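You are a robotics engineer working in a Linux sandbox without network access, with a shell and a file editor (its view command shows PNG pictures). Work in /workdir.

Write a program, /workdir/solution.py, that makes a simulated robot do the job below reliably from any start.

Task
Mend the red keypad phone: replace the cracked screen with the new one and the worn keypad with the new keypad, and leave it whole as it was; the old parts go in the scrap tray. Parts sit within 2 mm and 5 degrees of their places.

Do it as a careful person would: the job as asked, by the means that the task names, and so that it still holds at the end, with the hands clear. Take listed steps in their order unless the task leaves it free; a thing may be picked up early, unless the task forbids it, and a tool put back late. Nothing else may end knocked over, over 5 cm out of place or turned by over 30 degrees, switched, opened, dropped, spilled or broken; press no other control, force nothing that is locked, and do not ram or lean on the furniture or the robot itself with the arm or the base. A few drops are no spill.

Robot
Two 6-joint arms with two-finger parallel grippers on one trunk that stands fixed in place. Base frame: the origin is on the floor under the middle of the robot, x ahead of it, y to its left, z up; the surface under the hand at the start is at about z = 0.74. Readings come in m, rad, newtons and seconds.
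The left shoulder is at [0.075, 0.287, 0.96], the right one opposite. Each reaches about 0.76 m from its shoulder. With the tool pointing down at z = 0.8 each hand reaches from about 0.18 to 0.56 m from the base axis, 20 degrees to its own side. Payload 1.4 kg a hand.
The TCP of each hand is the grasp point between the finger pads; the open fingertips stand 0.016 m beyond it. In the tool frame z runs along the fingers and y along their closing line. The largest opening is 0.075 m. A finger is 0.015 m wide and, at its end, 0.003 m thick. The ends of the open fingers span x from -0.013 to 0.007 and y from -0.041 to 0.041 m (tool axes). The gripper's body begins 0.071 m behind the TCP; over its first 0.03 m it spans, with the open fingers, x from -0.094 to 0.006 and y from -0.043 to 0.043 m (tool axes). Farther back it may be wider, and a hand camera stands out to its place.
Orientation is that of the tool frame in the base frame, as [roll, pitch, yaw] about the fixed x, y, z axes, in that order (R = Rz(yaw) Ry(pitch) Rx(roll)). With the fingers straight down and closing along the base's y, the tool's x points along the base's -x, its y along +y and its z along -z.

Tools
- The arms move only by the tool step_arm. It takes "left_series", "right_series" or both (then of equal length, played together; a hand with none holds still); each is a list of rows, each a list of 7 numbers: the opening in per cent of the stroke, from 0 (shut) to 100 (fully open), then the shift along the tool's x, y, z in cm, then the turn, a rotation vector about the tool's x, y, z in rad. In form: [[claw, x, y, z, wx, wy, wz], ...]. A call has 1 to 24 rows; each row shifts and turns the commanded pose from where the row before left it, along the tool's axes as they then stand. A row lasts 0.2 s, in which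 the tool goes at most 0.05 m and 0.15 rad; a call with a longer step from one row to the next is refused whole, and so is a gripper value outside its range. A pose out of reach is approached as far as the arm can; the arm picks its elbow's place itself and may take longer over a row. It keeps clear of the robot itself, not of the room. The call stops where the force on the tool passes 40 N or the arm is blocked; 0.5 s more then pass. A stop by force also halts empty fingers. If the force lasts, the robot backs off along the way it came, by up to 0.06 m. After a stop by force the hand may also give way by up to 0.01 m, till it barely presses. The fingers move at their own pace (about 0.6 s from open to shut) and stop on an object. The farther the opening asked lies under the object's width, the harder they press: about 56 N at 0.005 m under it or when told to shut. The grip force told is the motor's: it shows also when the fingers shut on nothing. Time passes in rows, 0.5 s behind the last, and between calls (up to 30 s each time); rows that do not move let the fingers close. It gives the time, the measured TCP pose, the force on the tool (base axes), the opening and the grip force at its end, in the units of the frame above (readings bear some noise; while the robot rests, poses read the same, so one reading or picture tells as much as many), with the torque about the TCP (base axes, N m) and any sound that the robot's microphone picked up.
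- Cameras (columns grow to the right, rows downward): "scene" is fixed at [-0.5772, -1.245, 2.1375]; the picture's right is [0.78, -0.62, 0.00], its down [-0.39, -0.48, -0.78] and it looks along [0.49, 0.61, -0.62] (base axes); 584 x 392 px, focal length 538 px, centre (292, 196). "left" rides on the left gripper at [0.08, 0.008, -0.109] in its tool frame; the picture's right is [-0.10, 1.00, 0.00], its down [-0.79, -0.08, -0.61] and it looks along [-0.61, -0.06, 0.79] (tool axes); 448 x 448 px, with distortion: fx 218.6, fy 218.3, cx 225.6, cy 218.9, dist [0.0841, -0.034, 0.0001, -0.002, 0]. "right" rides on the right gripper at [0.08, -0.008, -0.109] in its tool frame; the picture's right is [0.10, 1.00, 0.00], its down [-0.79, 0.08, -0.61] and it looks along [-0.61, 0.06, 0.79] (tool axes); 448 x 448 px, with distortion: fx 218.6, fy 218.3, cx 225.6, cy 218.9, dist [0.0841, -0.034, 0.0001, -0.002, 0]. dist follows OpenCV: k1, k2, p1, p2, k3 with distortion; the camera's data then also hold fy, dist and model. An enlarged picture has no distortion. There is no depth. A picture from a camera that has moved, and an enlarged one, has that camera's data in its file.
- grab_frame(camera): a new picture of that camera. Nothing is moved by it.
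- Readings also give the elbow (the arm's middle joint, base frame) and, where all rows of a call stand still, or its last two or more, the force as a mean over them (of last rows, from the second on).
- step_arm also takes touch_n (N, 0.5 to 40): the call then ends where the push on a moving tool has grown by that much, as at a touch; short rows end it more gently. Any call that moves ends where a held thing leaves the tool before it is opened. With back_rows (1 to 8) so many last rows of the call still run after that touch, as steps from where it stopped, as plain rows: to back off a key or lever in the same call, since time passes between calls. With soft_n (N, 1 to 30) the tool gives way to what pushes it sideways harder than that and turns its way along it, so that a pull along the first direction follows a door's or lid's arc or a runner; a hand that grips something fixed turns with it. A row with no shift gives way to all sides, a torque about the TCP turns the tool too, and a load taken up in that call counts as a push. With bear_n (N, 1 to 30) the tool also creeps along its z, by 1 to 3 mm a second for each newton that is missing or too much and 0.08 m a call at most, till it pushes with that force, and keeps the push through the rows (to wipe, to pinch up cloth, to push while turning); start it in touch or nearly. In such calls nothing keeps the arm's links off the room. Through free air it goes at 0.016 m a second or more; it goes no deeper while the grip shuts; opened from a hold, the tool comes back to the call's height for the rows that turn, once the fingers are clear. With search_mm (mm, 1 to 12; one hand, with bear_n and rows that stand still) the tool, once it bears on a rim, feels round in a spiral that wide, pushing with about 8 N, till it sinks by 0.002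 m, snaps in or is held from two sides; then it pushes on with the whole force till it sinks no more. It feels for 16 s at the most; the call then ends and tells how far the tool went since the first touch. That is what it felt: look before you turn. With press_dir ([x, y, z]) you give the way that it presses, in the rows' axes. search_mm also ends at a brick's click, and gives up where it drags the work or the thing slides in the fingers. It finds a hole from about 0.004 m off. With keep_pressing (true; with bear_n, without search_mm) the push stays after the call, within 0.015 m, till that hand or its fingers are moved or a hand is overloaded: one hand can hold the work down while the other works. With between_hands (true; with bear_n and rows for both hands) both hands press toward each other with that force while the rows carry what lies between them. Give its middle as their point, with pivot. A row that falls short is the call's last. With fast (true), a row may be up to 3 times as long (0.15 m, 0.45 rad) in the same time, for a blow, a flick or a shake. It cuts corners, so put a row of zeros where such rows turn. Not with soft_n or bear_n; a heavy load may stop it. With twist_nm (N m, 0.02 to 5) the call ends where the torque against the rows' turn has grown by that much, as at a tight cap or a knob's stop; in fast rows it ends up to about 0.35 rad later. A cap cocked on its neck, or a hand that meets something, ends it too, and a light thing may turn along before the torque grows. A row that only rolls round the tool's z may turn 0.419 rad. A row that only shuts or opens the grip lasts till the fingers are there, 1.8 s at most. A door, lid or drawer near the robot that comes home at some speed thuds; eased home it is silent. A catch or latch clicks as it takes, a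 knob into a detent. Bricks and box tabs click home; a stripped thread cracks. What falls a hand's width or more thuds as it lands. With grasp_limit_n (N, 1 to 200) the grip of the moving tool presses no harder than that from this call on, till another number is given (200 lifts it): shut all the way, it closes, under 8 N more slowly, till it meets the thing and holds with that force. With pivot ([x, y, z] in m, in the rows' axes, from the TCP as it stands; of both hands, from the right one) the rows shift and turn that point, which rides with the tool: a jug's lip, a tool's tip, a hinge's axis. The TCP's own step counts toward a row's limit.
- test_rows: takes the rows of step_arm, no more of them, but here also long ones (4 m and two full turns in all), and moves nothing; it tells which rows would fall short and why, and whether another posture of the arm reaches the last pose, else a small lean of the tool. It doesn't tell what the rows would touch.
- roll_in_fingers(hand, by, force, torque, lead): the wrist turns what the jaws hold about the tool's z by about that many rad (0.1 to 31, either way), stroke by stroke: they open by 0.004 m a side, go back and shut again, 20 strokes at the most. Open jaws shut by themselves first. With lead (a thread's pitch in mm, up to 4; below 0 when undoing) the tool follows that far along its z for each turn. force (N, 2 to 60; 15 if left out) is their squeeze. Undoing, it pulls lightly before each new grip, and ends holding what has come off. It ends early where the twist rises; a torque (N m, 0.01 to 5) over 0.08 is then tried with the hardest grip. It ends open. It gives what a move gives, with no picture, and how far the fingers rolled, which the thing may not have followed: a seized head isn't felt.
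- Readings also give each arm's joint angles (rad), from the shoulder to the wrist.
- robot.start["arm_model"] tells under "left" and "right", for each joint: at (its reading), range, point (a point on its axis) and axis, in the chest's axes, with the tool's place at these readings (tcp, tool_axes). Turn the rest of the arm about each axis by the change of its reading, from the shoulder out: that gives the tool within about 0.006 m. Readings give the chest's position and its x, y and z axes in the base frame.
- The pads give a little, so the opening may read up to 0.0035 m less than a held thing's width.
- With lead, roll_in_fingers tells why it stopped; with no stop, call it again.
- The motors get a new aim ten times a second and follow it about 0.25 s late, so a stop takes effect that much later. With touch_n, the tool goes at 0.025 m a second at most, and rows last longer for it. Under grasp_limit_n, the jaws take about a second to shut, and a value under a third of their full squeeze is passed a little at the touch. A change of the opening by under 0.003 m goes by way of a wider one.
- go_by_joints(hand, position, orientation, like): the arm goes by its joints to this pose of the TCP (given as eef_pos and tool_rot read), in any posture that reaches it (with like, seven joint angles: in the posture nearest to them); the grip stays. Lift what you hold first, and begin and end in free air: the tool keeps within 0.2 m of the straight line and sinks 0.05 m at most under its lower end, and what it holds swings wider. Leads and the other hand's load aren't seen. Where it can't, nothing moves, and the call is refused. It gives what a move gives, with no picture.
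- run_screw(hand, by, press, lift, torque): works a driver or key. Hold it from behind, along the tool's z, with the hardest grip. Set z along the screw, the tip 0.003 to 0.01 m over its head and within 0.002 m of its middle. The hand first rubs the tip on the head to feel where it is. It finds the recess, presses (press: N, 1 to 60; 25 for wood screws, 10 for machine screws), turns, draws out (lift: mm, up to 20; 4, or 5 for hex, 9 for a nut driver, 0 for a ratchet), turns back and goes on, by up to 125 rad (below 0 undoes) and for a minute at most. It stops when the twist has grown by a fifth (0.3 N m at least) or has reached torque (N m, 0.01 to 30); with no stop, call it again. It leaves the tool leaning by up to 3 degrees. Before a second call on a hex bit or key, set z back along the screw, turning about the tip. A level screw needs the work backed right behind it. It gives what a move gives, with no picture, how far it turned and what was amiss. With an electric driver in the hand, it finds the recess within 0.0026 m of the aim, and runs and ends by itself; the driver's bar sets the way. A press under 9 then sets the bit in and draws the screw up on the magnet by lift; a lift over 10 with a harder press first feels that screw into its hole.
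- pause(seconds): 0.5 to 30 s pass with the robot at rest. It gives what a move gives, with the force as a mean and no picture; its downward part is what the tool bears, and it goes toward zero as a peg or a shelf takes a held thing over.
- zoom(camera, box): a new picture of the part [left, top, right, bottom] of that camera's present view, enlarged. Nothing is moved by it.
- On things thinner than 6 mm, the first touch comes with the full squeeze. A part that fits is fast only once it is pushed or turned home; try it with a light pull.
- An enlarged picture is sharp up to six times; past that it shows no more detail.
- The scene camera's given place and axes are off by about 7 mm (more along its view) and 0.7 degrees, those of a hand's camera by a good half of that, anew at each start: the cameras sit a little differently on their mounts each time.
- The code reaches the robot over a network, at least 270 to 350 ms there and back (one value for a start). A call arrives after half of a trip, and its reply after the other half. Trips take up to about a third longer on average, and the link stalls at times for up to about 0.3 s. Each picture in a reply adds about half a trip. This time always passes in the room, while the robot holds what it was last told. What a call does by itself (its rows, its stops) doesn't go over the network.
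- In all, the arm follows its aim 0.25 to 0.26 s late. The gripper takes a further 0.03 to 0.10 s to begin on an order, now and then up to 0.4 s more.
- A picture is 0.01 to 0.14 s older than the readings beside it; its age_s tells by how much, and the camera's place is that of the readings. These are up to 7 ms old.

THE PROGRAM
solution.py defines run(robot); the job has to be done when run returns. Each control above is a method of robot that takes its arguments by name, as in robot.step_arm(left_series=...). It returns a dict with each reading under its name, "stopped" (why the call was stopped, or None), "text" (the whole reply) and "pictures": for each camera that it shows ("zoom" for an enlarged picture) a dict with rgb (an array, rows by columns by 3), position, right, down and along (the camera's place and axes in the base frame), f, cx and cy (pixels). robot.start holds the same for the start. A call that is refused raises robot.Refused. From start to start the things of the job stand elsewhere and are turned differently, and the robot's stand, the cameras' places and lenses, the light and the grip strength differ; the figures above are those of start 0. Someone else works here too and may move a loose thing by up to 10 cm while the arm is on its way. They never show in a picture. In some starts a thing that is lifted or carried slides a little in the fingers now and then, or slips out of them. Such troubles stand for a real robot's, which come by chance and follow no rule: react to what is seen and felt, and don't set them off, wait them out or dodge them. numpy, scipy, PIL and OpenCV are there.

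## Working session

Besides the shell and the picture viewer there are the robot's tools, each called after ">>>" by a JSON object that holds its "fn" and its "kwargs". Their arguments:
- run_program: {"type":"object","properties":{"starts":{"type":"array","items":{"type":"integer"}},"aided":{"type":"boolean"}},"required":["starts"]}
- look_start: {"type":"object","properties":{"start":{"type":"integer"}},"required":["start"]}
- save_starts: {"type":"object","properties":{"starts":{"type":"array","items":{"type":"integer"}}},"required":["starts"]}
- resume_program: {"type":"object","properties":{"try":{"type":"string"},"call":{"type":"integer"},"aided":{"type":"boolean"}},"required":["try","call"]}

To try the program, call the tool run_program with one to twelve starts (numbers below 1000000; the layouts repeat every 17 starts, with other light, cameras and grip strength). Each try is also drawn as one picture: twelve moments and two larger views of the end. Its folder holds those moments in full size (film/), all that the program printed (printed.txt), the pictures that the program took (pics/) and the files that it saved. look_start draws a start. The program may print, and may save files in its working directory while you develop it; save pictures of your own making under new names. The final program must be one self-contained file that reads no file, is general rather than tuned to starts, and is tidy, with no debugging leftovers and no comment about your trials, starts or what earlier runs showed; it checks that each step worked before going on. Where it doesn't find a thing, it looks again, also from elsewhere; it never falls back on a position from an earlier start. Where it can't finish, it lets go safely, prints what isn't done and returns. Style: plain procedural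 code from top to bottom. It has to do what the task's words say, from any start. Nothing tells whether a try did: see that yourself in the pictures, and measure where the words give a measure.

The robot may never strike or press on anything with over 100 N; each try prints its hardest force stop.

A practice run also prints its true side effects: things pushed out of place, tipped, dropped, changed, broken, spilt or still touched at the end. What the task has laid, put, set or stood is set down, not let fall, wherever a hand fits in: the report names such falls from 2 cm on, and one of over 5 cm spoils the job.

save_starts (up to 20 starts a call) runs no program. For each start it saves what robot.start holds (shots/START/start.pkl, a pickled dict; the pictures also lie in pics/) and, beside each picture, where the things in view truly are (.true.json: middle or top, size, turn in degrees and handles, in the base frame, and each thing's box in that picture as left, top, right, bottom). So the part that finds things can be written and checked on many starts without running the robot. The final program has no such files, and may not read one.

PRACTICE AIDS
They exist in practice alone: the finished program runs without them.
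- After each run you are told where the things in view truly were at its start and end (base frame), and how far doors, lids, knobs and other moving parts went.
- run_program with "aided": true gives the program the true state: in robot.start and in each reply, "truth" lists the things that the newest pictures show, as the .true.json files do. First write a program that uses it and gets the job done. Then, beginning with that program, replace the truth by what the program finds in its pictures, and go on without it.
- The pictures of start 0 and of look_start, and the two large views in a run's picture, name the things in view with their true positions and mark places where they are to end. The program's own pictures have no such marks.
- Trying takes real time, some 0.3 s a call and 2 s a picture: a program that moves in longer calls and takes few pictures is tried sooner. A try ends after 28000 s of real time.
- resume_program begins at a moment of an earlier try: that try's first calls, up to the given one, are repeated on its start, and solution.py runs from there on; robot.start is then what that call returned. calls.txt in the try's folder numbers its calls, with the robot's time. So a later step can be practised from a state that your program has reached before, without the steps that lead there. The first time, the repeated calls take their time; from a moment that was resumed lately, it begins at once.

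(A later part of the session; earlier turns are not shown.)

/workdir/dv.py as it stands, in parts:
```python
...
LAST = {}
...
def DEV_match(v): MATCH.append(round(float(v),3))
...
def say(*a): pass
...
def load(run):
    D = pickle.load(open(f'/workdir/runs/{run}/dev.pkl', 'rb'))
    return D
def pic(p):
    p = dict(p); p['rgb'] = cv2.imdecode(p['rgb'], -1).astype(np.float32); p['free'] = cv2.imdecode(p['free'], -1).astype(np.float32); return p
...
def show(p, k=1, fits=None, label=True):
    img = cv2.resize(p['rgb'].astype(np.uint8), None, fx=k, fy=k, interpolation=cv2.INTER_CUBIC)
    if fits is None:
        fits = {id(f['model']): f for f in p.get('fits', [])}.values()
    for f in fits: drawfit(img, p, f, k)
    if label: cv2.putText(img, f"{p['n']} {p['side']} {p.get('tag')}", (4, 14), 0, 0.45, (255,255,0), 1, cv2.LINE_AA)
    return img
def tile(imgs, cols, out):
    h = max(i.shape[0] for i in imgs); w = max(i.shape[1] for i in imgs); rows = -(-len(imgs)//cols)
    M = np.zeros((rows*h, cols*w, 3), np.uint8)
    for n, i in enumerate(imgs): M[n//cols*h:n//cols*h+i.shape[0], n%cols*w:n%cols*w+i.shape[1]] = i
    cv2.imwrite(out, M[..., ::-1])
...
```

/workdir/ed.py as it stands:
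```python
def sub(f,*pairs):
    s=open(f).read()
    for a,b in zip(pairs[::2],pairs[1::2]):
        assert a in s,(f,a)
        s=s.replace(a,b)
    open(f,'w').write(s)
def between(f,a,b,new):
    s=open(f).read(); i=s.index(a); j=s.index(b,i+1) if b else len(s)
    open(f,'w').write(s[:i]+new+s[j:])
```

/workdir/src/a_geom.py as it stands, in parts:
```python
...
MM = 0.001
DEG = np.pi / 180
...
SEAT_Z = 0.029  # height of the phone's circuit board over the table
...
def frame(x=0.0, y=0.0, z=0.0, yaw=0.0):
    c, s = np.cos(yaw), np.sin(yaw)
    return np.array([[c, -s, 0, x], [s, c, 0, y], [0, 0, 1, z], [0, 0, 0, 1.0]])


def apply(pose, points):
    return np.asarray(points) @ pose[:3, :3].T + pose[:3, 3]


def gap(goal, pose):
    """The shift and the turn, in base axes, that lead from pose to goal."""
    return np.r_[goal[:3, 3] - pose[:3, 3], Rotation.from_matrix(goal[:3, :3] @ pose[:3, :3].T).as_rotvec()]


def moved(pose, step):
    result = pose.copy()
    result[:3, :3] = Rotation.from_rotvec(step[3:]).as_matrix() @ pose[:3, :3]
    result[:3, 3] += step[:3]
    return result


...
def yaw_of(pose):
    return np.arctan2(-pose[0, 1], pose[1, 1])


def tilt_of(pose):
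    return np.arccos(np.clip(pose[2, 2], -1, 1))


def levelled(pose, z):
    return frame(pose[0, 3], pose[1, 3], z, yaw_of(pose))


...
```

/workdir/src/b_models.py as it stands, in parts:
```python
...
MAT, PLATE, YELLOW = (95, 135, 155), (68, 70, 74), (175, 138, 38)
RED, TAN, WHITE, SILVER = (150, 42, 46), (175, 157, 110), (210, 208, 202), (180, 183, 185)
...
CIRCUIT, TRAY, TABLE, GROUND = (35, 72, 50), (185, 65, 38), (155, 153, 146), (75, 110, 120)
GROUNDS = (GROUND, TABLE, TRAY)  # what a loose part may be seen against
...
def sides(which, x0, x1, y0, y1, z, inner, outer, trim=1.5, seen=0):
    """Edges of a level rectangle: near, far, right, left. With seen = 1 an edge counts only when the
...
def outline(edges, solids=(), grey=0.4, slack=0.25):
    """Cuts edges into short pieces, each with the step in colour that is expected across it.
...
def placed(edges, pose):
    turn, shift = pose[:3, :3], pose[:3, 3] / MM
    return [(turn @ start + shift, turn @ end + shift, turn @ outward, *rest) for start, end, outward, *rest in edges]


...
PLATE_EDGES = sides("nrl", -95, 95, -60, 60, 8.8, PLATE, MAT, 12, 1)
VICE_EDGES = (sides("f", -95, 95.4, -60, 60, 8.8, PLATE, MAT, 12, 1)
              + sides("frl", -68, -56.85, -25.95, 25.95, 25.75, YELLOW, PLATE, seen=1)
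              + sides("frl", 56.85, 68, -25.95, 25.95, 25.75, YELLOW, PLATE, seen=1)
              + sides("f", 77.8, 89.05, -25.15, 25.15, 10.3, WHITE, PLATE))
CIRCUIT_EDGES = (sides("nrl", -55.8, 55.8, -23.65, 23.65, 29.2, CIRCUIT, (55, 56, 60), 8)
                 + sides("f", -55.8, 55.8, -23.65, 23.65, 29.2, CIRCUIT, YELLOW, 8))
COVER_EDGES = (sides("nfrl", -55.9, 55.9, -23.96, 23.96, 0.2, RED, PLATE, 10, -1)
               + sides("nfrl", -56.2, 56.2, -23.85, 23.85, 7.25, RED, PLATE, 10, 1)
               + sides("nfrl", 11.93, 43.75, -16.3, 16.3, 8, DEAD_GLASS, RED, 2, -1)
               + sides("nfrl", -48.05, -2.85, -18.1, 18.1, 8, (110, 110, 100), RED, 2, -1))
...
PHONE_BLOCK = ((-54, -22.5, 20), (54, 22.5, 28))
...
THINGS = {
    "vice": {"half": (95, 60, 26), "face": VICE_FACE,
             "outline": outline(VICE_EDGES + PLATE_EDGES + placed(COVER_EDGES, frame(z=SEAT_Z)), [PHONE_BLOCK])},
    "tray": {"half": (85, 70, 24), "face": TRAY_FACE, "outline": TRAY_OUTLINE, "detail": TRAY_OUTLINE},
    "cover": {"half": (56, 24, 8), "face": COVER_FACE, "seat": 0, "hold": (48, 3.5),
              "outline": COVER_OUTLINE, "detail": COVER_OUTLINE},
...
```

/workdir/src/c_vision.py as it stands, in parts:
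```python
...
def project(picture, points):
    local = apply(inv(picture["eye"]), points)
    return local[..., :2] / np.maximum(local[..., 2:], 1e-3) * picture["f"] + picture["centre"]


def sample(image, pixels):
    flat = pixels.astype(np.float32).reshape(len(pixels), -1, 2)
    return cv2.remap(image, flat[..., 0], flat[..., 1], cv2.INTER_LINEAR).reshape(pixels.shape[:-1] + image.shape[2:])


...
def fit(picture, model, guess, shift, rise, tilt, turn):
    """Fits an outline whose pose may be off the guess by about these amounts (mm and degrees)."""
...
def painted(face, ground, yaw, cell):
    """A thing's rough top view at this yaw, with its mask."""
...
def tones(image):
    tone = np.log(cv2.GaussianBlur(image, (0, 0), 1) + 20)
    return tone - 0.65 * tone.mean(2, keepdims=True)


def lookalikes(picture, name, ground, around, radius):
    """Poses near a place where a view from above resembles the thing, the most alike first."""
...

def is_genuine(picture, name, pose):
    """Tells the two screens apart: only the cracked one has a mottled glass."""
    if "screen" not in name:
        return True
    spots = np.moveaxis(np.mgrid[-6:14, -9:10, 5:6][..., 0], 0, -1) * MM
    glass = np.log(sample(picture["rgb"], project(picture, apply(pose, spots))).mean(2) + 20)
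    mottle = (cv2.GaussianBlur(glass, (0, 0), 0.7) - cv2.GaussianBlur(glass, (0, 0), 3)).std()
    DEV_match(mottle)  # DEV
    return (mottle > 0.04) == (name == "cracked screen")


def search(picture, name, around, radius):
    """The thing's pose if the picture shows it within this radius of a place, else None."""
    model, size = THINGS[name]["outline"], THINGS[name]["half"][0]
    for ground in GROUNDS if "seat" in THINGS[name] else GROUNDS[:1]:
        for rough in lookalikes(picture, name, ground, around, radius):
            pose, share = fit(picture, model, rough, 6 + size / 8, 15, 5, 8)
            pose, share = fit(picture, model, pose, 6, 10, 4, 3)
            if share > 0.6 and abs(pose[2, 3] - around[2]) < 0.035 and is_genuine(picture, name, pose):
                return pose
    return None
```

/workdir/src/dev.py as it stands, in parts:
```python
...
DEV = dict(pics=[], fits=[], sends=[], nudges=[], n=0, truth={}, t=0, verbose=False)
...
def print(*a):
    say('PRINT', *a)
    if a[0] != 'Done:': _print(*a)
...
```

```bash
cd /workdir && cat ed.py && cat > e1.py <<'E'
from ed import *
sub('src/b_models.py','''                 + sides("f", -55.8, 55.8, -23.65, 23.65, 29.2, CIRCUIT, YELLOW, 8))
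''','''                 + sides("f", -55.8, 55.8, -23.65, 23.65, 29.2, CIRCUIT, YELLOW, 8)
                 + sides("nfrl", -49.11, -2.09, -19.02, 19.02, 29.2, WHITE, CIRCUIT, 2))
''')
between('src/c_vision.py','def is_genuine','def search','''def is_genuine(picture, name, pose):
    """Tells old from new: only the cracked screen is mottled, and only the new keypad has keys of several hues."""
    spots = np.moveaxis(np.mgrid[-19:20, -15:16, 0:1][..., 0], 0, -1) + (0, 0, THINGS[name]["half"][2])
    face = np.log(sample(picture["rgb"], project(picture, apply(pose, spots * MM))) + 20)
    if "keypad" in name:
        DEV_match((face[..., 0] - face[..., 1]).std())  # DEV
        return ((face[..., 0] - face[..., 1]).std() > 0.09) == (name == "new keypad")
    if "screen" in name:
        glass = face[13:33, 6:25].mean(2)
        mottle = (cv2.GaussianBlur(glass, (0, 0), 0.7) - cv2.GaussianBlur(glass, (0, 0), 3)).std()
        DEV_match(mottle)  # DEV
        return (mottle > 0.04) == (name == "cracked screen")
    return True


''')
E
python3 e1.py; sed -n '/def is_genuine/,$p' src/c_vision.py | head -20; cat t40.py; cat > t47.py <<'E'
from dv import *
import glob
vals={}
for d in sorted(glob.glob('runs/019_*')+glob.glob('runs/021_*')):
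    D=load(d[5:])
    for p in D['pics']:
        name=p['tag'].split(' ',1)[-1]
        if name in THINGS and name!='cover' and p.get('fits'):
            f=p['fits'][-1]
            if f['share']>0.72 and len(f['model']['at']) in (len(THINGS[name]['detail']['at']),len(THINGS[name]['outline']['at'])):
                q=pic(p); q['eye']=f['eye']; ok=is_genuine(q,name,f['pose']); vals.setdefault(name,[]).append(MATCH[-1])
for k,v in vals.items(): print(k,len(v),np.percentile(v,[0,5,50,95,100])*100)
E
python3 t47.py
```

```text
def sub(f,*pairs):
    s=open(f).read()
    for a,b in zip(pairs[::2],pairs[1::2]):
        assert a in s,(f,a)
        s=s.replace(a,b)
    open(f,'w').write(s)
def between(f,a,b,new):
    s=open(f).read(); i=s.index(a); j=s.index(b,i+1) if b else len(s)
    open(f,'w').write(s[:i]+new+s[j:])
def is_genuine(picture, name, pose):
    """Tells old from new: only the cracked screen is mottled, and only the new keypad has keys of several hues."""
    spots = np.moveaxis(np.mgrid[-19:20, -15:16, 0:1][..., 0], 0, -1) + (0, 0, THINGS[name]["half"][2])
    face = np.log(sample(picture["rgb"], project(picture, apply(pose, spots * MM))) + 20)
    if "keypad" in name:
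        DEV_match((face[..., 0] - face[..., 1]).std())  # DEV
        return ((face[..., 0] - face[..., 1]).std() > 0.09) == (name == "new keypad")
    if "screen" in name:
        glass = face[13:33, 6:25].mean(2)
        mottle = (cv2.GaussianBlur(glass, (0, 0), 0.7) - cv2.GaussianBlur(glass, (0, 0), 3)).std()
        DEV_match(mottle)  # DEV
        return (mottle > 0.04) == (name == "cracked screen")
    return True


def search(picture, name, around, radius):
    """The thing's pose if the picture shows it within this radius of a place, else None."""
    model, size = THINGS[name]["outline"], THINGS[name]["half"][0]
    for ground in GROUNDS if "seat" in THINGS[name] else GROUNDS[:1]:
        for rough in lookalikes(picture, name, ground, around, radius):
from dv import *
import re
ims=[]
for run in sorted(glob.glob('runs/'+sys.argv[1]+'*')):
    D=load(run[5:])
    for l in open(run+'/log.txt'):
        if 'INJECT' in l:
            n=int(l[1:].split()[0]); p=[p for p in D['pics'] if p['n']>n][0]
            name=' '.join(p['tag'].split()[1:]) or 'cover'; t=p['truth']['red front cover' if name=='cover' else name]
            q=pic(p); c=project(q,np.array(t['centre'])); k=2; img=show(q,k,[]); img=np.pad(img,((200,200),(200,200),(0,0))); x,y=int(c[0]*k)+200,int(c[1]*k)+200
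            ims.append(img[y-190:y+190,x-190:x+190]); print(run[5:],p['n'],name,t['tilt'],[round(float(f['share']),2) for f in p.get('fits',[])][1::2])
tile(ims,5,'o.png')
worn keypad 171 [1.4  1.55 1.8  2.2  2.5 ]
cracked screen 161 [12.4 14.2 21.7 27.6 30.5]
new screen 327 [0.2 0.6 1.6 2.7 3.4]
new keypad 302 [10.   12.2  14.   18.49 20.  ]
```

```bash
cd /workdir && cat > e1.py <<'E'
from ed import *
between('src/c_vision.py','def is_genuine',None,'''def is_genuine(picture, name, pose):
    """Tells old from new: only the cracked screen is mottled, and only the new keypad has keys of several hues."""
    spots = np.moveaxis(np.mgrid[-19:20, -15:16, 0:1][..., 0], 0, -1) + (0, 0, THINGS[name]["half"][2])
    pixels = project(picture, apply(pose, spots * MM))
    face = np.log(sample(picture["rgb"], pixels) + 20)
    if "keypad" in name:
        DEV_match((face[..., 0] - face[..., 1]).std())  # DEV
        return ((face[..., 0] - face[..., 1]).std() > 0.06) == (name == "new keypad")
    if "screen" in name:
        glass = face[13:33, 6:25].mean(2)
        mottle = (cv2.GaussianBlur(glass, (0, 0), 0.7) - cv2.GaussianBlur(glass, (0, 0), 3)).std()
        DEV_match(mottle)  # DEV
        limit = np.interp(norm(pixels[0, 1] - pixels[0, 0]), (2, 5), (0.04, 0.07))  # cracks blur from afar
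        return (mottle > limit) == (name == "cracked screen")
    return True


def recognise(picture, name, rough):
    """The thing's pose if it lies flat at about this one, else None."""
    model = THINGS[name]["outline"]
    pose, share = fit(picture, model, rough, 6 + THINGS[name]["half"][0] / 8, 15, 5, 8)
    pose, share = fit(picture, model, pose, 6, 10, 4, 3)
    return pose if share > 0.6 and abs(pose[2, 3] - rough[2, 3]) < 0.035 and is_genuine(picture, name, pose) else None


def recognise_fallen(picture, name, rough):
    """The same for a close view of a part that may lean on something."""
    model = THINGS[name]["detail"]
    tilts = [(0, 0)] + [(x * tilt, y * tilt) for tilt in (0.3, 0.6) for x, y in ((1, 0), (-1, 0), (0, 1), (0, -1))]
    poses = [fit(picture, model, moved(rough, np.r_[0, 0, 0, tilt, 0]), 12, 15, 10, 14)[0] for tilt in tilts]
    pose, share = max((fit(picture, model, pose, 3, 10, 8, 3) for pose in poses), key=lambda result: result[1])
    say('fallen?', name, round(share, 2), gap(pose, rough) * 1e3)  # DEV
    return pose if share > 0.72 and abs(pose[2, 3] - rough[2, 3]) < 0.04 and is_genuine(picture, name, pose) else None


''')
E
python3 e1.py; cat > t48.py <<'E'
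import dv
from dv import *
import re,time
dv.say=lambda *a: SH.append(a[2])
ims=[]
for run in sorted(glob.glob('runs/'+sys.argv[1]+'*')):
    D=load(run[5:])
    for l in open(run+'/log.txt'):
        if 'INJECT' in l:
            n=int(l[1:].split()[0]); p=[p for p in D['pics'] if p['n']>n][0]
            name=' '.join(p['tag'].split()[1:]) or 'cover'; t=p['truth']['red front cover' if name=='cover' else name]
            q=pic(p); c=project(q,np.array(t['centre'])); t0=time.time(); SH=[]; got=None
            around=np.r_[t['centre'][:2],.752]
            for g in GROUNDS+(PLATE,):
                for rough in lookalikes(q,name,g,around,.15):
                    got=recognise_fallen(q,name,rough); SH[-1]=(float(SH[-1]),round(norm(rough[:2,3]-around[:2])*1e3),round((yaw_of(rough)/DEG-t['yaw']-90+180)%360-180))
                    if got is not None: break
                if got is not None: break
            fits=[]
            if got is not None: fit(q,THINGS[name]['detail'],got,1,1,1,1); fits=[dict(LAST)]
            k=2; img=show(q,k,fits); img=np.pad(img,((200,200),(200,200),(0,0))); x,y=int(c[0]*k)+200,int(c[1]*k)+200
            ims.append(img[y-150:y+150,x-150:x+150]); print(run[5:],p['n'],name,t['tilt'],None if got is None else round(tilt_of(got)/DEG),SH[:7],len(SH),round(time.time()-t0,1))
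tile(ims,5,'o.png')
E
python3 t48.py 020
```

```text
020_start51 39 cover 0 2 [(0.88, 4, 0)] 1 2.4
020_start52 56 worn keypad 0 None [(0.63, 126, -93), (0.62, 126, 87), (0.63, 126, -93), (0.62, 126, 87), (0.5, 9, -177), (0.43, 9, 3), (0.39, 10, -33)] 10 18.2
020_start52 108 new screen 9 14 [(0.99, 3, 7)] 1 1.7
020_start52 175 new keypad 0 None [(0.6, 4, 3), (0.43, 61, 3), (0.44, 60, -177), (0.31, 156, 171), (0.6, 4, 3), (0.43, 61, 3), (0.44, 60, -177)] 9 14.7
020_start53 35 cover 36 None [] 0 1.0
020_start58 52 worn keypad 12 None [(0.51, 9, -159), (0.48, 9, 21), (0.51, 10, -159), (0.5, 10, 21), (0.36, 12, -39), (0.37, 12, 141), (0.35, 12, -123)] 12 18.6
020_start58 133 cracked screen 178 None [] 0 4.4
020_start60 30 cover 36 None [] 0 1.0
020_start62 30 cover 0 0 [(0.99, 4, 1)] 1 1.6
```

View /workdir/o.png

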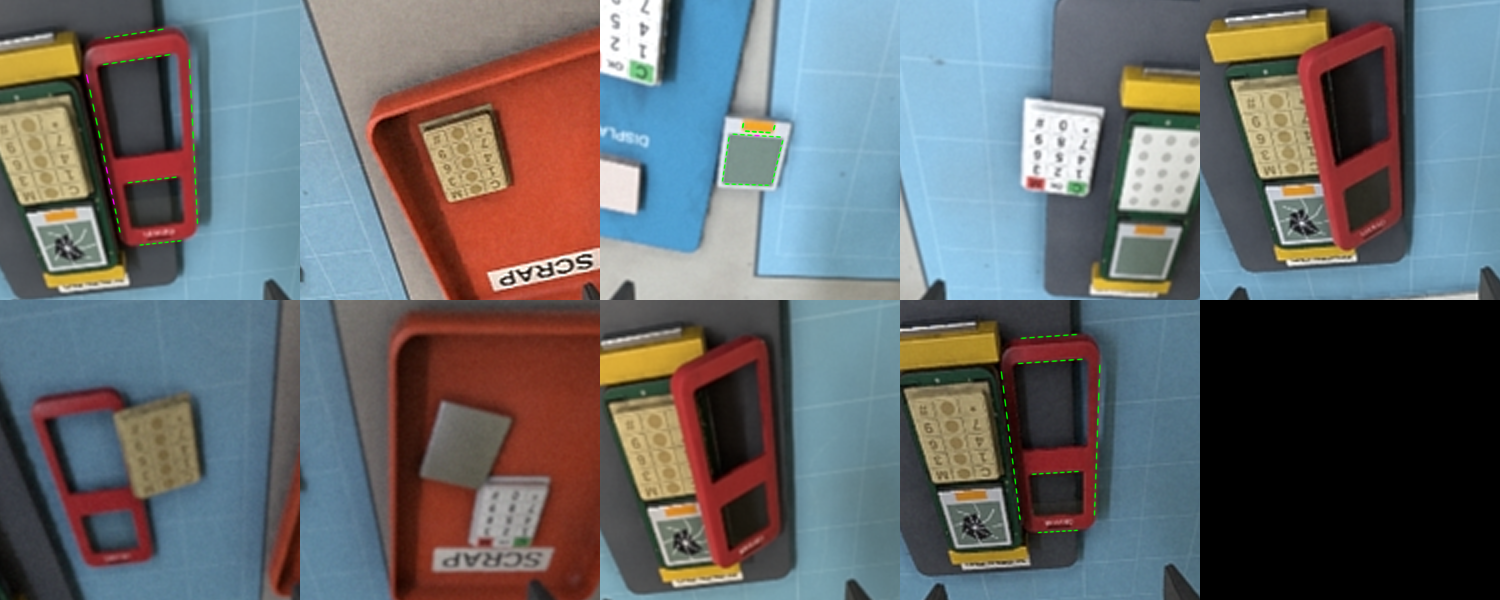

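```bash
cd /workdir && cat > e1.py <<'E'
from ed import *
between('src/c_vision.py','def lookalikes','def is_genuine','''def lookalikes(picture, name, around, radius):
    """Poses near a place where a view from above resembles the thing, with their likeness, the most alike first."""
    thing = THINGS[name]
    cell = thing["half"][0] / 15
    count = int(radius / MM / cell) + 30
    grid = np.moveaxis(np.mgrid[-count:count + 1, -count:count + 1, 0:1][..., 0], 0, -1) * cell * MM + around
    pixels = project(picture, grid + (0, 0, thing["half"][2] * MM))
    shown = sample(picture["free"], pixels)[..., None]
    view = tones(sample(picture["rgb"], pixels) * shown + np.float32(GROUND) * (1 - shown))
    matches = []
    for ground, yaw in itertools.product(GROUNDS + (PLATE,) if "seat" in thing else [GROUND], range(-180, 180, 12)):
        face, mask = painted(thing["face"], ground, yaw * DEG, cell)
        mask /= mask.sum()
        face -= (face * mask[..., None]).sum((0, 1))
        contrast = (face ** 2 * mask[..., None]).sum()
        spread = cv2.filter2D((view ** 2).sum(2), -1, mask) - (cv2.filter2D(view, -1, mask) ** 2).sum(2)
        common = sum(cv2.filter2D(view[..., k], -1, face[..., k] * mask) for k in range(3))
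        match = common / np.sqrt(contrast * (spread + 0.2 * contrast))
        peaks = np.argwhere((match > 0.35) & (match == cv2.dilate(match, np.ones((15, 15), np.uint8))))
        matches += [(match[row, column], frame(*grid[row, column], yaw * DEG)) for row, column in peaks]
    distinct = []
    for match, pose in sorted(matches, key=lambda match: -match[0]):
        if all(norm(gap(pose, other) / ([8 * cell * MM] * 3 + [0.6] * 3)) > 1 for _, other in distinct):
            distinct.append((match, pose))
            if len(distinct) == 10:
                break
    return distinct


''')
E
python3 e1.py; cat > t48.py <<'E'
import dv
from dv import *
import re,time
dv.say=lambda *a: SH.append(a[2])
for run in sorted(glob.glob('runs/'+sys.argv[1]+'*')):
    D=load(run[5:])
    for l in open(run+'/log.txt'):
        if 'INJECT' in l:
            n=int(l[1:].split()[0]); p=[p for p in D['pics'] if p['n']>n][0]
            name=' '.join(p['tag'].split()[1:]) or 'cover'; t=p['truth']['red front cover' if name=='cover' else name]
            q=pic(p); t0=time.time(); SH=[]; got=None
            around=np.r_[t['centre'][:2],.752]
            L=lookalikes(q,name,around,.15); t1=time.time()
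            for m,rough in L[:5]:
                flat=recognise(q,name,rough); fs=LAST['share']
                got=recognise_fallen(q,name,rough); SH[-1]=f"m{m:.2f} flat{fs:.2f} s{SH[-1]} d{round(norm(rough[:2,3]-around[:2])*1e3)} y{round((yaw_of(rough)/DEG-t['yaw']-90+180)%360-180)}"+('' if got is None else f' T{tilt_of(got)/DEG:.0f}')
            print(run[5:],p['n'],name,t['tilt'],round(t1-t0,1),round(time.time()-t1,1),'\n    ',' | '.join(SH))
E
python3 t48.py 020; sed -i 's/ok=is_genuine(q,name,f\[.pose.\]); vals.setdefault(name,\[\]).append(MATCH\[-1\])/sp=np.moveaxis(np.mgrid[-19:20,-15:16,9:10][...,0],0,-1)*MM; fc=np.median(np.log(sample(q["rgb"],project(q,apply(f["pose"],sp)))+20),axis=(0,1)); vals.setdefault(name+" R-G",[]).append(fc[0]-fc[1]); vals.setdefault(name+" G-B",[]).append(fc[1]-fc[2])/' t47.py; python3 t47.py | grep keypad
```

```text
020_start51 39 cover 0 1.0 6.9 
     m0.64 flat0.87 s0.88 d4 y0 T2 | m0.43 flat0.60 s0.68 d5 y-180 | m0.40 flat0.59 s0.83 d56 y-180 T50 | m0.37 flat0.36 s0.39 d40 y96 | m0.37 flat0.37 s0.36 d27 y-60
020_start52 56 worn keypad 0 5.1 5.5 
     m0.80 flat0.51 s0.5 d9 y-177 | m0.80 flat0.48 s0.43 d9 y3 | m0.61 flat0.39 s0.63 d126 y-93 | m0.61 flat0.38 s0.62 d126 y87 | m0.58 flat0.32 s0.39 d10 y-33
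020_start52 108 new screen 9 4.4 2.9 
     m0.79 flat0.95 s0.99 d3 y7 T14 | m0.63 flat0.54 s0.57 d38 y-173 | m0.63 flat0.32 s0.53 d113 y-65 | m0.59 flat0.19 s0.34 d93 y-29 | m0.59 flat0.34 s0.53 d131 y-161
020_start52 175 new keypad 0 4.9 4.4 
     m0.68 flat0.97 s0.6 d4 y3 | m0.68 flat0.69 s0.43 d61 y3 | m0.67 flat0.42 s0.44 d60 y-177 | m0.56 flat0.54 s0.34 d57 y-81 | m0.56 flat0.51 s0.34 d64 y87
020_start53 35 cover 36 1.0 3.0 
     m0.46 flat0.47 s0.93 d8 y-1 T36 | m0.38 flat0.42 s0.6 d12 y179
020_start58 52 worn keypad 12 5.7 7.1 
     m0.69 flat0.52 s0.47 d140 y177 | m0.69 flat0.41 s0.45 d139 y-3 | m0.67 flat0.57 s0.51 d10 y-159 | m0.67 flat0.45 s0.5 d10 y21 | m0.61 flat0.29 s0.36 d12 y-39
020_start58 133 cracked screen 178 4.6 3.0 
     m0.50 flat0.43 s0.44 d144 y-159 | m0.49 flat0.35 s0.54 d7 y-3 | m0.48 flat0.43 s0.46 d12 y93 | m0.48 flat0.51 s0.48 d10 y177 | m0.48 flat0.31 s0.54 d183 y141
020_start60 30 cover 36 1.1 5.0 
     m0.44 flat0.45 s0.88 d13 y0 T37 | m0.37 flat0.20 s0.72 d220 y-180 | m0.35 flat0.33 s0.34 d192 y-168 | m0.35 flat0.18 s0.69 d241 y-156
020_start62 30 cover 0 1.1 6.2 
     m0.61 flat0.99 s0.99 d4 y1 T0 | m0.41 flat0.62 s0.62 d0 y-179 | m0.38 flat0.62 s0.62 d52 y-179 | m0.36 flat0.30 s0.5 d231 y169
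worn keypad R-G 171 [-1.4  -0.17  9.01 12.05 14.97]
worn keypad G-B 171 [20.33 22.39 28.27 33.28 37.38]
new keypad R-G 302 [-9.56 -8.18  0.34  5.28 10.28]
new keypad G-B 302 [-6.21 -3.03  1.77  8.94 14.77]
```

```bash
cd /workdir && cat > t49.py <<'E'
import dv
from dv import *
import re,time
store=[]
for run in sorted(glob.glob('runs/01[89]_*')+glob.glob('runs/021_*')):
    D=load(run[5:])
    for l in open(run+'/log.txt'):
        m=re.match(r'\[(\d+) \d+s\] look_around ([a-z ]+) (left|right) \[([^\]]*)\] ([\d.]+) (.*)',l)
        if m:
            p=[p for p in D['pics'] if p['n']==int(m[1])][0]
            store.append(dict({k:p[k] for k in p if k not in('truth','fits')},run=run[5:],name=m[2],spot=np.array(m[4].split(),float)*MM,radius=float(m[5]),got=None if 'None' in m[6] else p['fits'][-1]['pose'],share=p['fits'][-1]['share'] if p.get('fits') else 0,nf=len(p.get('fits',[]))))
pickle.dump(store,open('/tmp/looks.pkl','wb'))
for n in THINGS:
    v=[p['share'] for p in store if p['name']==n and p['got'] is not None]
    if v: print(n,len(v),np.percentile(v,[0,5,25,50]),max(p['nf'] for p in store if p['name']==n and p['got'] is not None),sum(p['got'] is None for p in store if p['name']==n))
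E
python3 t49.py
```

```text
vice 96 [0.62 0.65 0.7  0.72] 4 2
tray 32 [1. 1. 1. 1.] 2 0
cover 2 [1. 1. 1. 1.] 2 0
new screen 34 [0.75 0.85 0.9  0.93] 2 1
new keypad 30 [0.91 0.92 0.97 0.99] 2 1
```

```bash
cd /workdir && cat > t50.py <<'E'
from dv import *
store=pickle.load(open('/tmp/looks.pkl','rb'))
ims=[]
ps=sorted([p for p in store if p['name']=='vice'],key=lambda p:p['share']*(p['got'] is not None))[:4]+[p for p in store if p['name']!='vice' and p['got'] is None]
for p in ps:
    q=pic(p); L=lookalikes(q,p['name'],p['spot'],p['radius']); fits=[]
    for m,r in L[:4]: recognise(q,p['name'],r); fits.append(dict(LAST,m=m))
    print(p['run'],p['n'],p['name'],p['got'] is not None,[(round(float(f['m']),2),round(float(f['share']),2)) for f in fits])
    ims.append(show(q,1,fits[:1]))
tile(ims,3,'o.png')
E
python3 t50.py
```

```text
018_start10 6 vice False [(0.7, 0.34), (0.69, 0.24), (0.55, 0.18), (0.54, 0.8)]
018_start10 9 vice False [(0.61, 0.11), (0.6, 0.1), (0.57, 0.35), (0.56, 0.24)]
019_start43 8 vice True [(0.75, 0.62), (0.66, 0.57), (0.54, 0.62), (0.54, 0.13)]
019_start37 8 vice True [(0.76, 0.63), (0.65, 0.7), (0.52, 0.21), (0.52, 0.1)]
019_start43 76 new screen False [(0.65, 0.55), (0.6, 0.21), (0.58, 0.44), (0.53, 0.16)]
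021_start109 115 new keypad False [(0.51, 0.21), (0.5, 1.0), (0.49, 0.49), (0.48, 0.29)]
```

View /workdir/o.png

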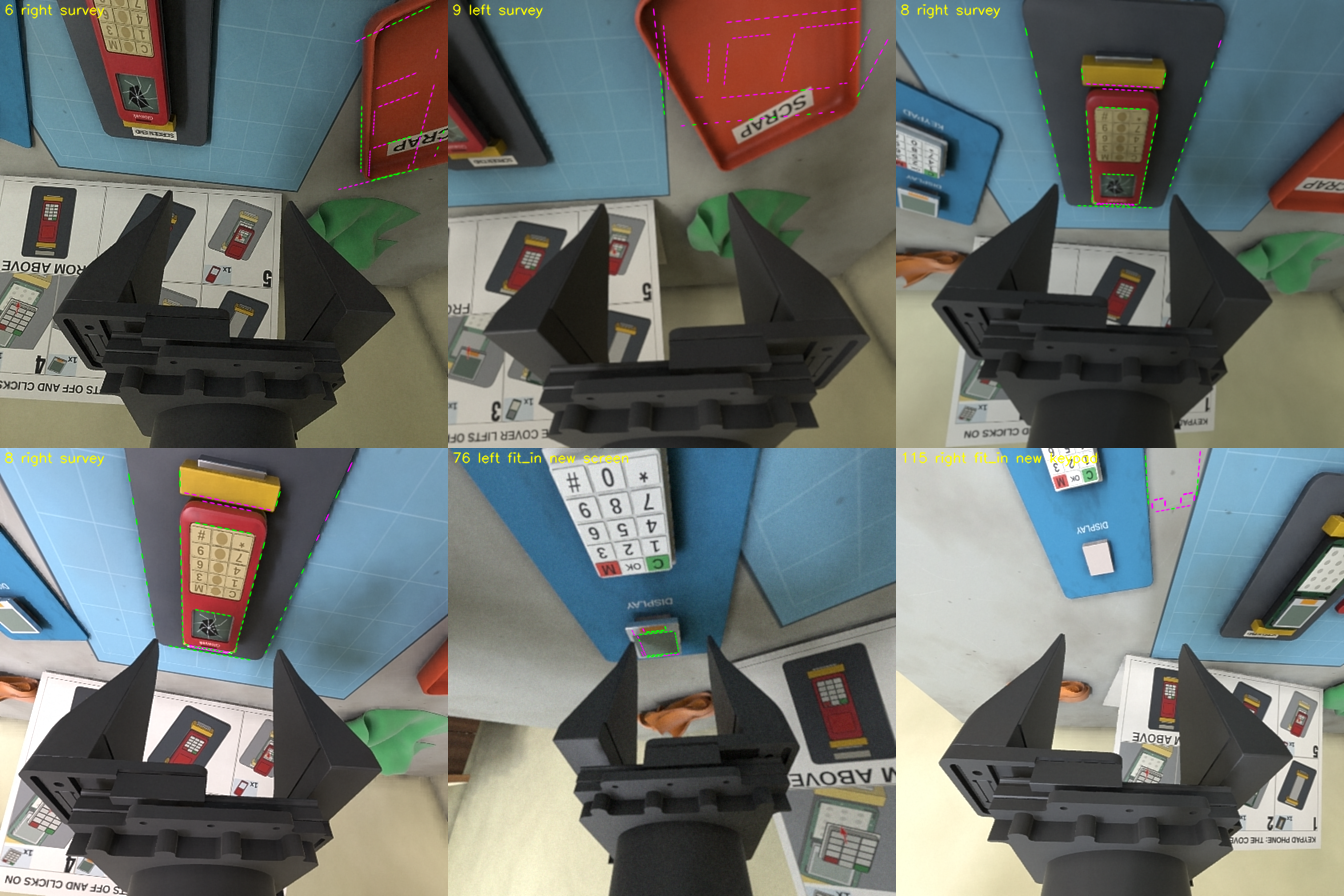

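```bash
cd /workdir && cat > t51.py <<'E'
from dv import *
store=[p for p in pickle.load(open('/tmp/looks.pkl','rb')) if p['name']=='vice' and p['got'] is not None]
CB=((-55,-23,20),(55,23,35.5))
V2=[e[:4]+((PLATE,RED,PLATE),)+e[5:] if e[3]==YELLOW else e for e in VICE_EDGES]
C=placed(COVER_EDGES, frame(z=SEAT_Z))
models={'old':THINGS['vice']['outline'],'block':outline(VICE_EDGES+PLATE_EDGES+C,[CB]),'both':outline(V2+PLATE_EDGES+C,[CB])}
for k,m in models.items():
    out=[]; F=0;Vv=0
    for p in store:
        q=pic(p); r=[]
        for yaw in (0,np.pi):
            pose,share=fit(q,m,levelled(p['got'],.74)@frame(yaw=yaw),18,15,5,8); pose,share=fit(q,m,pose,6,10,4,3); r.append(share)
            if yaw==0: F=F+LAST['found']*1.; Vv=Vv+LAST['visible']*1.; g=gap(pose,p['got'])*1e3
        out.append(r+[r[0]-r[1],norm(g[:3])])
    print(k,np.percentile(out,[0,5,50,95,100],axis=0).T.round(2).tolist())
bad={}
for a,o,f,v in zip(m['at'],m['outward'],F,Vv):
    key=(tuple((o/MM).astype(int).tolist()),round(float(a@abs(o))/MM/MM,1),round(float(a[2])/MM,1)); bad.setdefault(key,np.zeros(2)); bad[key]+=(f,v)
print({k:v.astype(int).tolist() for k,v in bad.items() if v[0]<0.8*v[1]})
E
python3 t51.py
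```

```text
old [[0.62, 0.65, 0.72, 0.89, 0.9], [0.51, 0.56, 0.67, 0.75, 0.77], [-0.07, -0.05, 0.06, 0.18, 0.2], [0.0, 0.0, 0.0, 0.04, 0.15]]
block [[0.62, 0.65, 0.72, 0.91, 0.99], [0.5, 0.56, 0.68, 0.75, 0.77], [-0.07, -0.04, 0.07, 0.21, 0.43], [0.0, 0.0, 0.0, 0.13, 0.19]]
both [[0.63, 0.66, 0.74, 0.91, 0.99], [0.5, 0.56, 0.68, 0.75, 0.77], [-0.07, -0.03, 0.11, 0.26, 0.43], [0.0, 0.0, 0.06, 1.24, 2.2]]
{((1, 0, 0), -56.9, 25.8): [335, 1008], ((1, 0, 0), 68.0, 25.8): [384, 998], ((1, 0, 0), 89.0, 10.3): [780, 997], ((-1, 0, 0), -55.9, 29.2): [51, 588]}
```

```bash
cd /workdir && cat > t52.py <<'E'
from dv import *
store=[p for p in pickle.load(open('/tmp/looks.pkl','rb')) if p['name']=='vice' and p['got'] is not None]
ims=[]
for p in store[1:40:13]:
    q=pic(p); fit(q,THINGS['vice']['outline'],p['got'],2,4,2,1); f=dict(LAST)
    for x in(-.057,.066):
        c=project(q,apply(p['got'],(x,0,.026))); k=4; img=np.pad(show(q,k,[f]),((300,300),(300,300),(0,0))); u,v=int(c[0]*k)+300,int(c[1]*k)+300
        ims.append(img[v-110:v+110,u-280:u+280])
tile(ims,2,'o.png')
E
python3 t52.py
```

```text
(no output)
```

View /workdir/o.png

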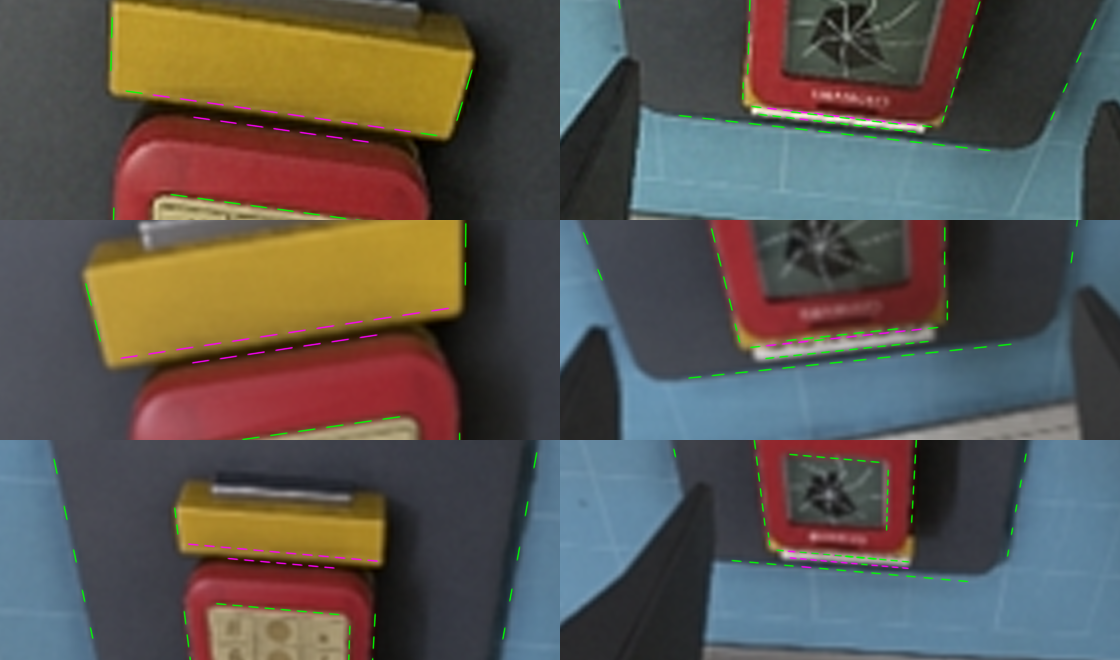

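```bash
cd /workdir && python3 - <<'E'
from ed import *
between('t51.py','V2=','for k,m','''V2=[e[:4]+((PLATE,WHITE,RED),)+e[5:] if e[3]==YELLOW else e for e in VICE_EDGES]
V3=[e[:4]+((PLATE,WHITE,PLATE),)+e[5:] if e[3]==YELLOW and e[0][0]>0 else e for e in VICE_EDGES]
V4=[e for e in VICE_EDGES if not(e[3]==YELLOW and e[0][0]>67)]
C=placed(COVER_EDGES, frame(z=SEAT_Z))
models={'a':outline(V2+PLATE_EDGES+C[1:],[CB]),'b':outline(V3+PLATE_EDGES+C[1:],[CB]),'c':outline(V3+PLATE_EDGES+C[1:],[CB],slack=.6),'d':outline(V4+PLATE_EDGES+C[1:],[CB],slack=.6),'e':outline(V4+PLATE_EDGES+C[1:],[PHONE_BLOCK],slack=.8)}
''')
E
python3 t51.py
```

```text
a [[0.68, 0.71, 0.86, 0.98, 0.99], [0.51, 0.56, 0.68, 0.75, 0.77], [0.01, 0.04, 0.19, 0.32, 0.43], [0.0, 0.0, 0.11, 1.33, 3.71]]
b [[0.67, 0.71, 0.86, 0.94, 0.99], [0.51, 0.56, 0.68, 0.75, 0.77], [-0.0, 0.02, 0.17, 0.3, 0.43], [0.0, 0.0, 0.05, 0.4, 3.56]]
c [[0.67, 0.71, 0.86, 0.94, 0.99], [0.51, 0.56, 0.68, 0.75, 0.77], [-0.0, 0.02, 0.17, 0.31, 0.43], [0.0, 0.0, 0.05, 0.42, 3.27]]
d [[0.68, 0.7, 0.84, 0.94, 0.99], [0.5, 0.56, 0.68, 0.75, 0.77], [-0.04, 0.03, 0.16, 0.3, 0.43], [0.0, 0.02, 0.09, 0.38, 1.05]]
e [[0.68, 0.7, 0.83, 0.88, 0.9], [0.5, 0.56, 0.67, 0.75, 0.77], [-0.04, 0.02, 0.15, 0.28, 0.33], [0.0, 0.01, 0.07, 0.33, 1.05]]
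{((1, 0, 0), -56.9, 25.8): [191, 1008], ((1, 0, 0), 89.0, 10.3): [766, 1123]}
```

```bash
cd /workdir && python3 - <<'E'
from ed import *
between('t51.py','V2=','for k,m','''V4=[e for e in VICE_EDGES if not(e[3]==YELLOW and e[2][0]>0)]
C=placed(COVER_EDGES, frame(z=SEAT_Z))
models={'d':outline(V4+PLATE_EDGES+C[1:],[CB]),'e':outline(V4+sides("f", -68, -56.3, -25.95, 25.95, 25.75, YELLOW, PLATE, seen=1)+PLATE_EDGES+C[1:],[CB])}
''')
E
python3 t51.py
```

```text
d [[0.77, 0.79, 0.95, 0.99, 1.0], [0.5, 0.56, 0.68, 0.75, 0.77], [0.07, 0.11, 0.26, 0.4, 0.44], [0.03, 0.05, 0.16, 1.43, 2.96]]
e [[0.66, 0.71, 0.86, 0.96, 1.0], [0.5, 0.56, 0.68, 0.75, 0.77], [-0.02, 0.03, 0.17, 0.31, 0.43], [0.02, 0.03, 0.19, 0.71, 2.08]]
{((1, 0, 0), 89.0, 10.3): [767, 997], ((1, 0, 0), -56.3, 25.8): [317, 1008]}
```

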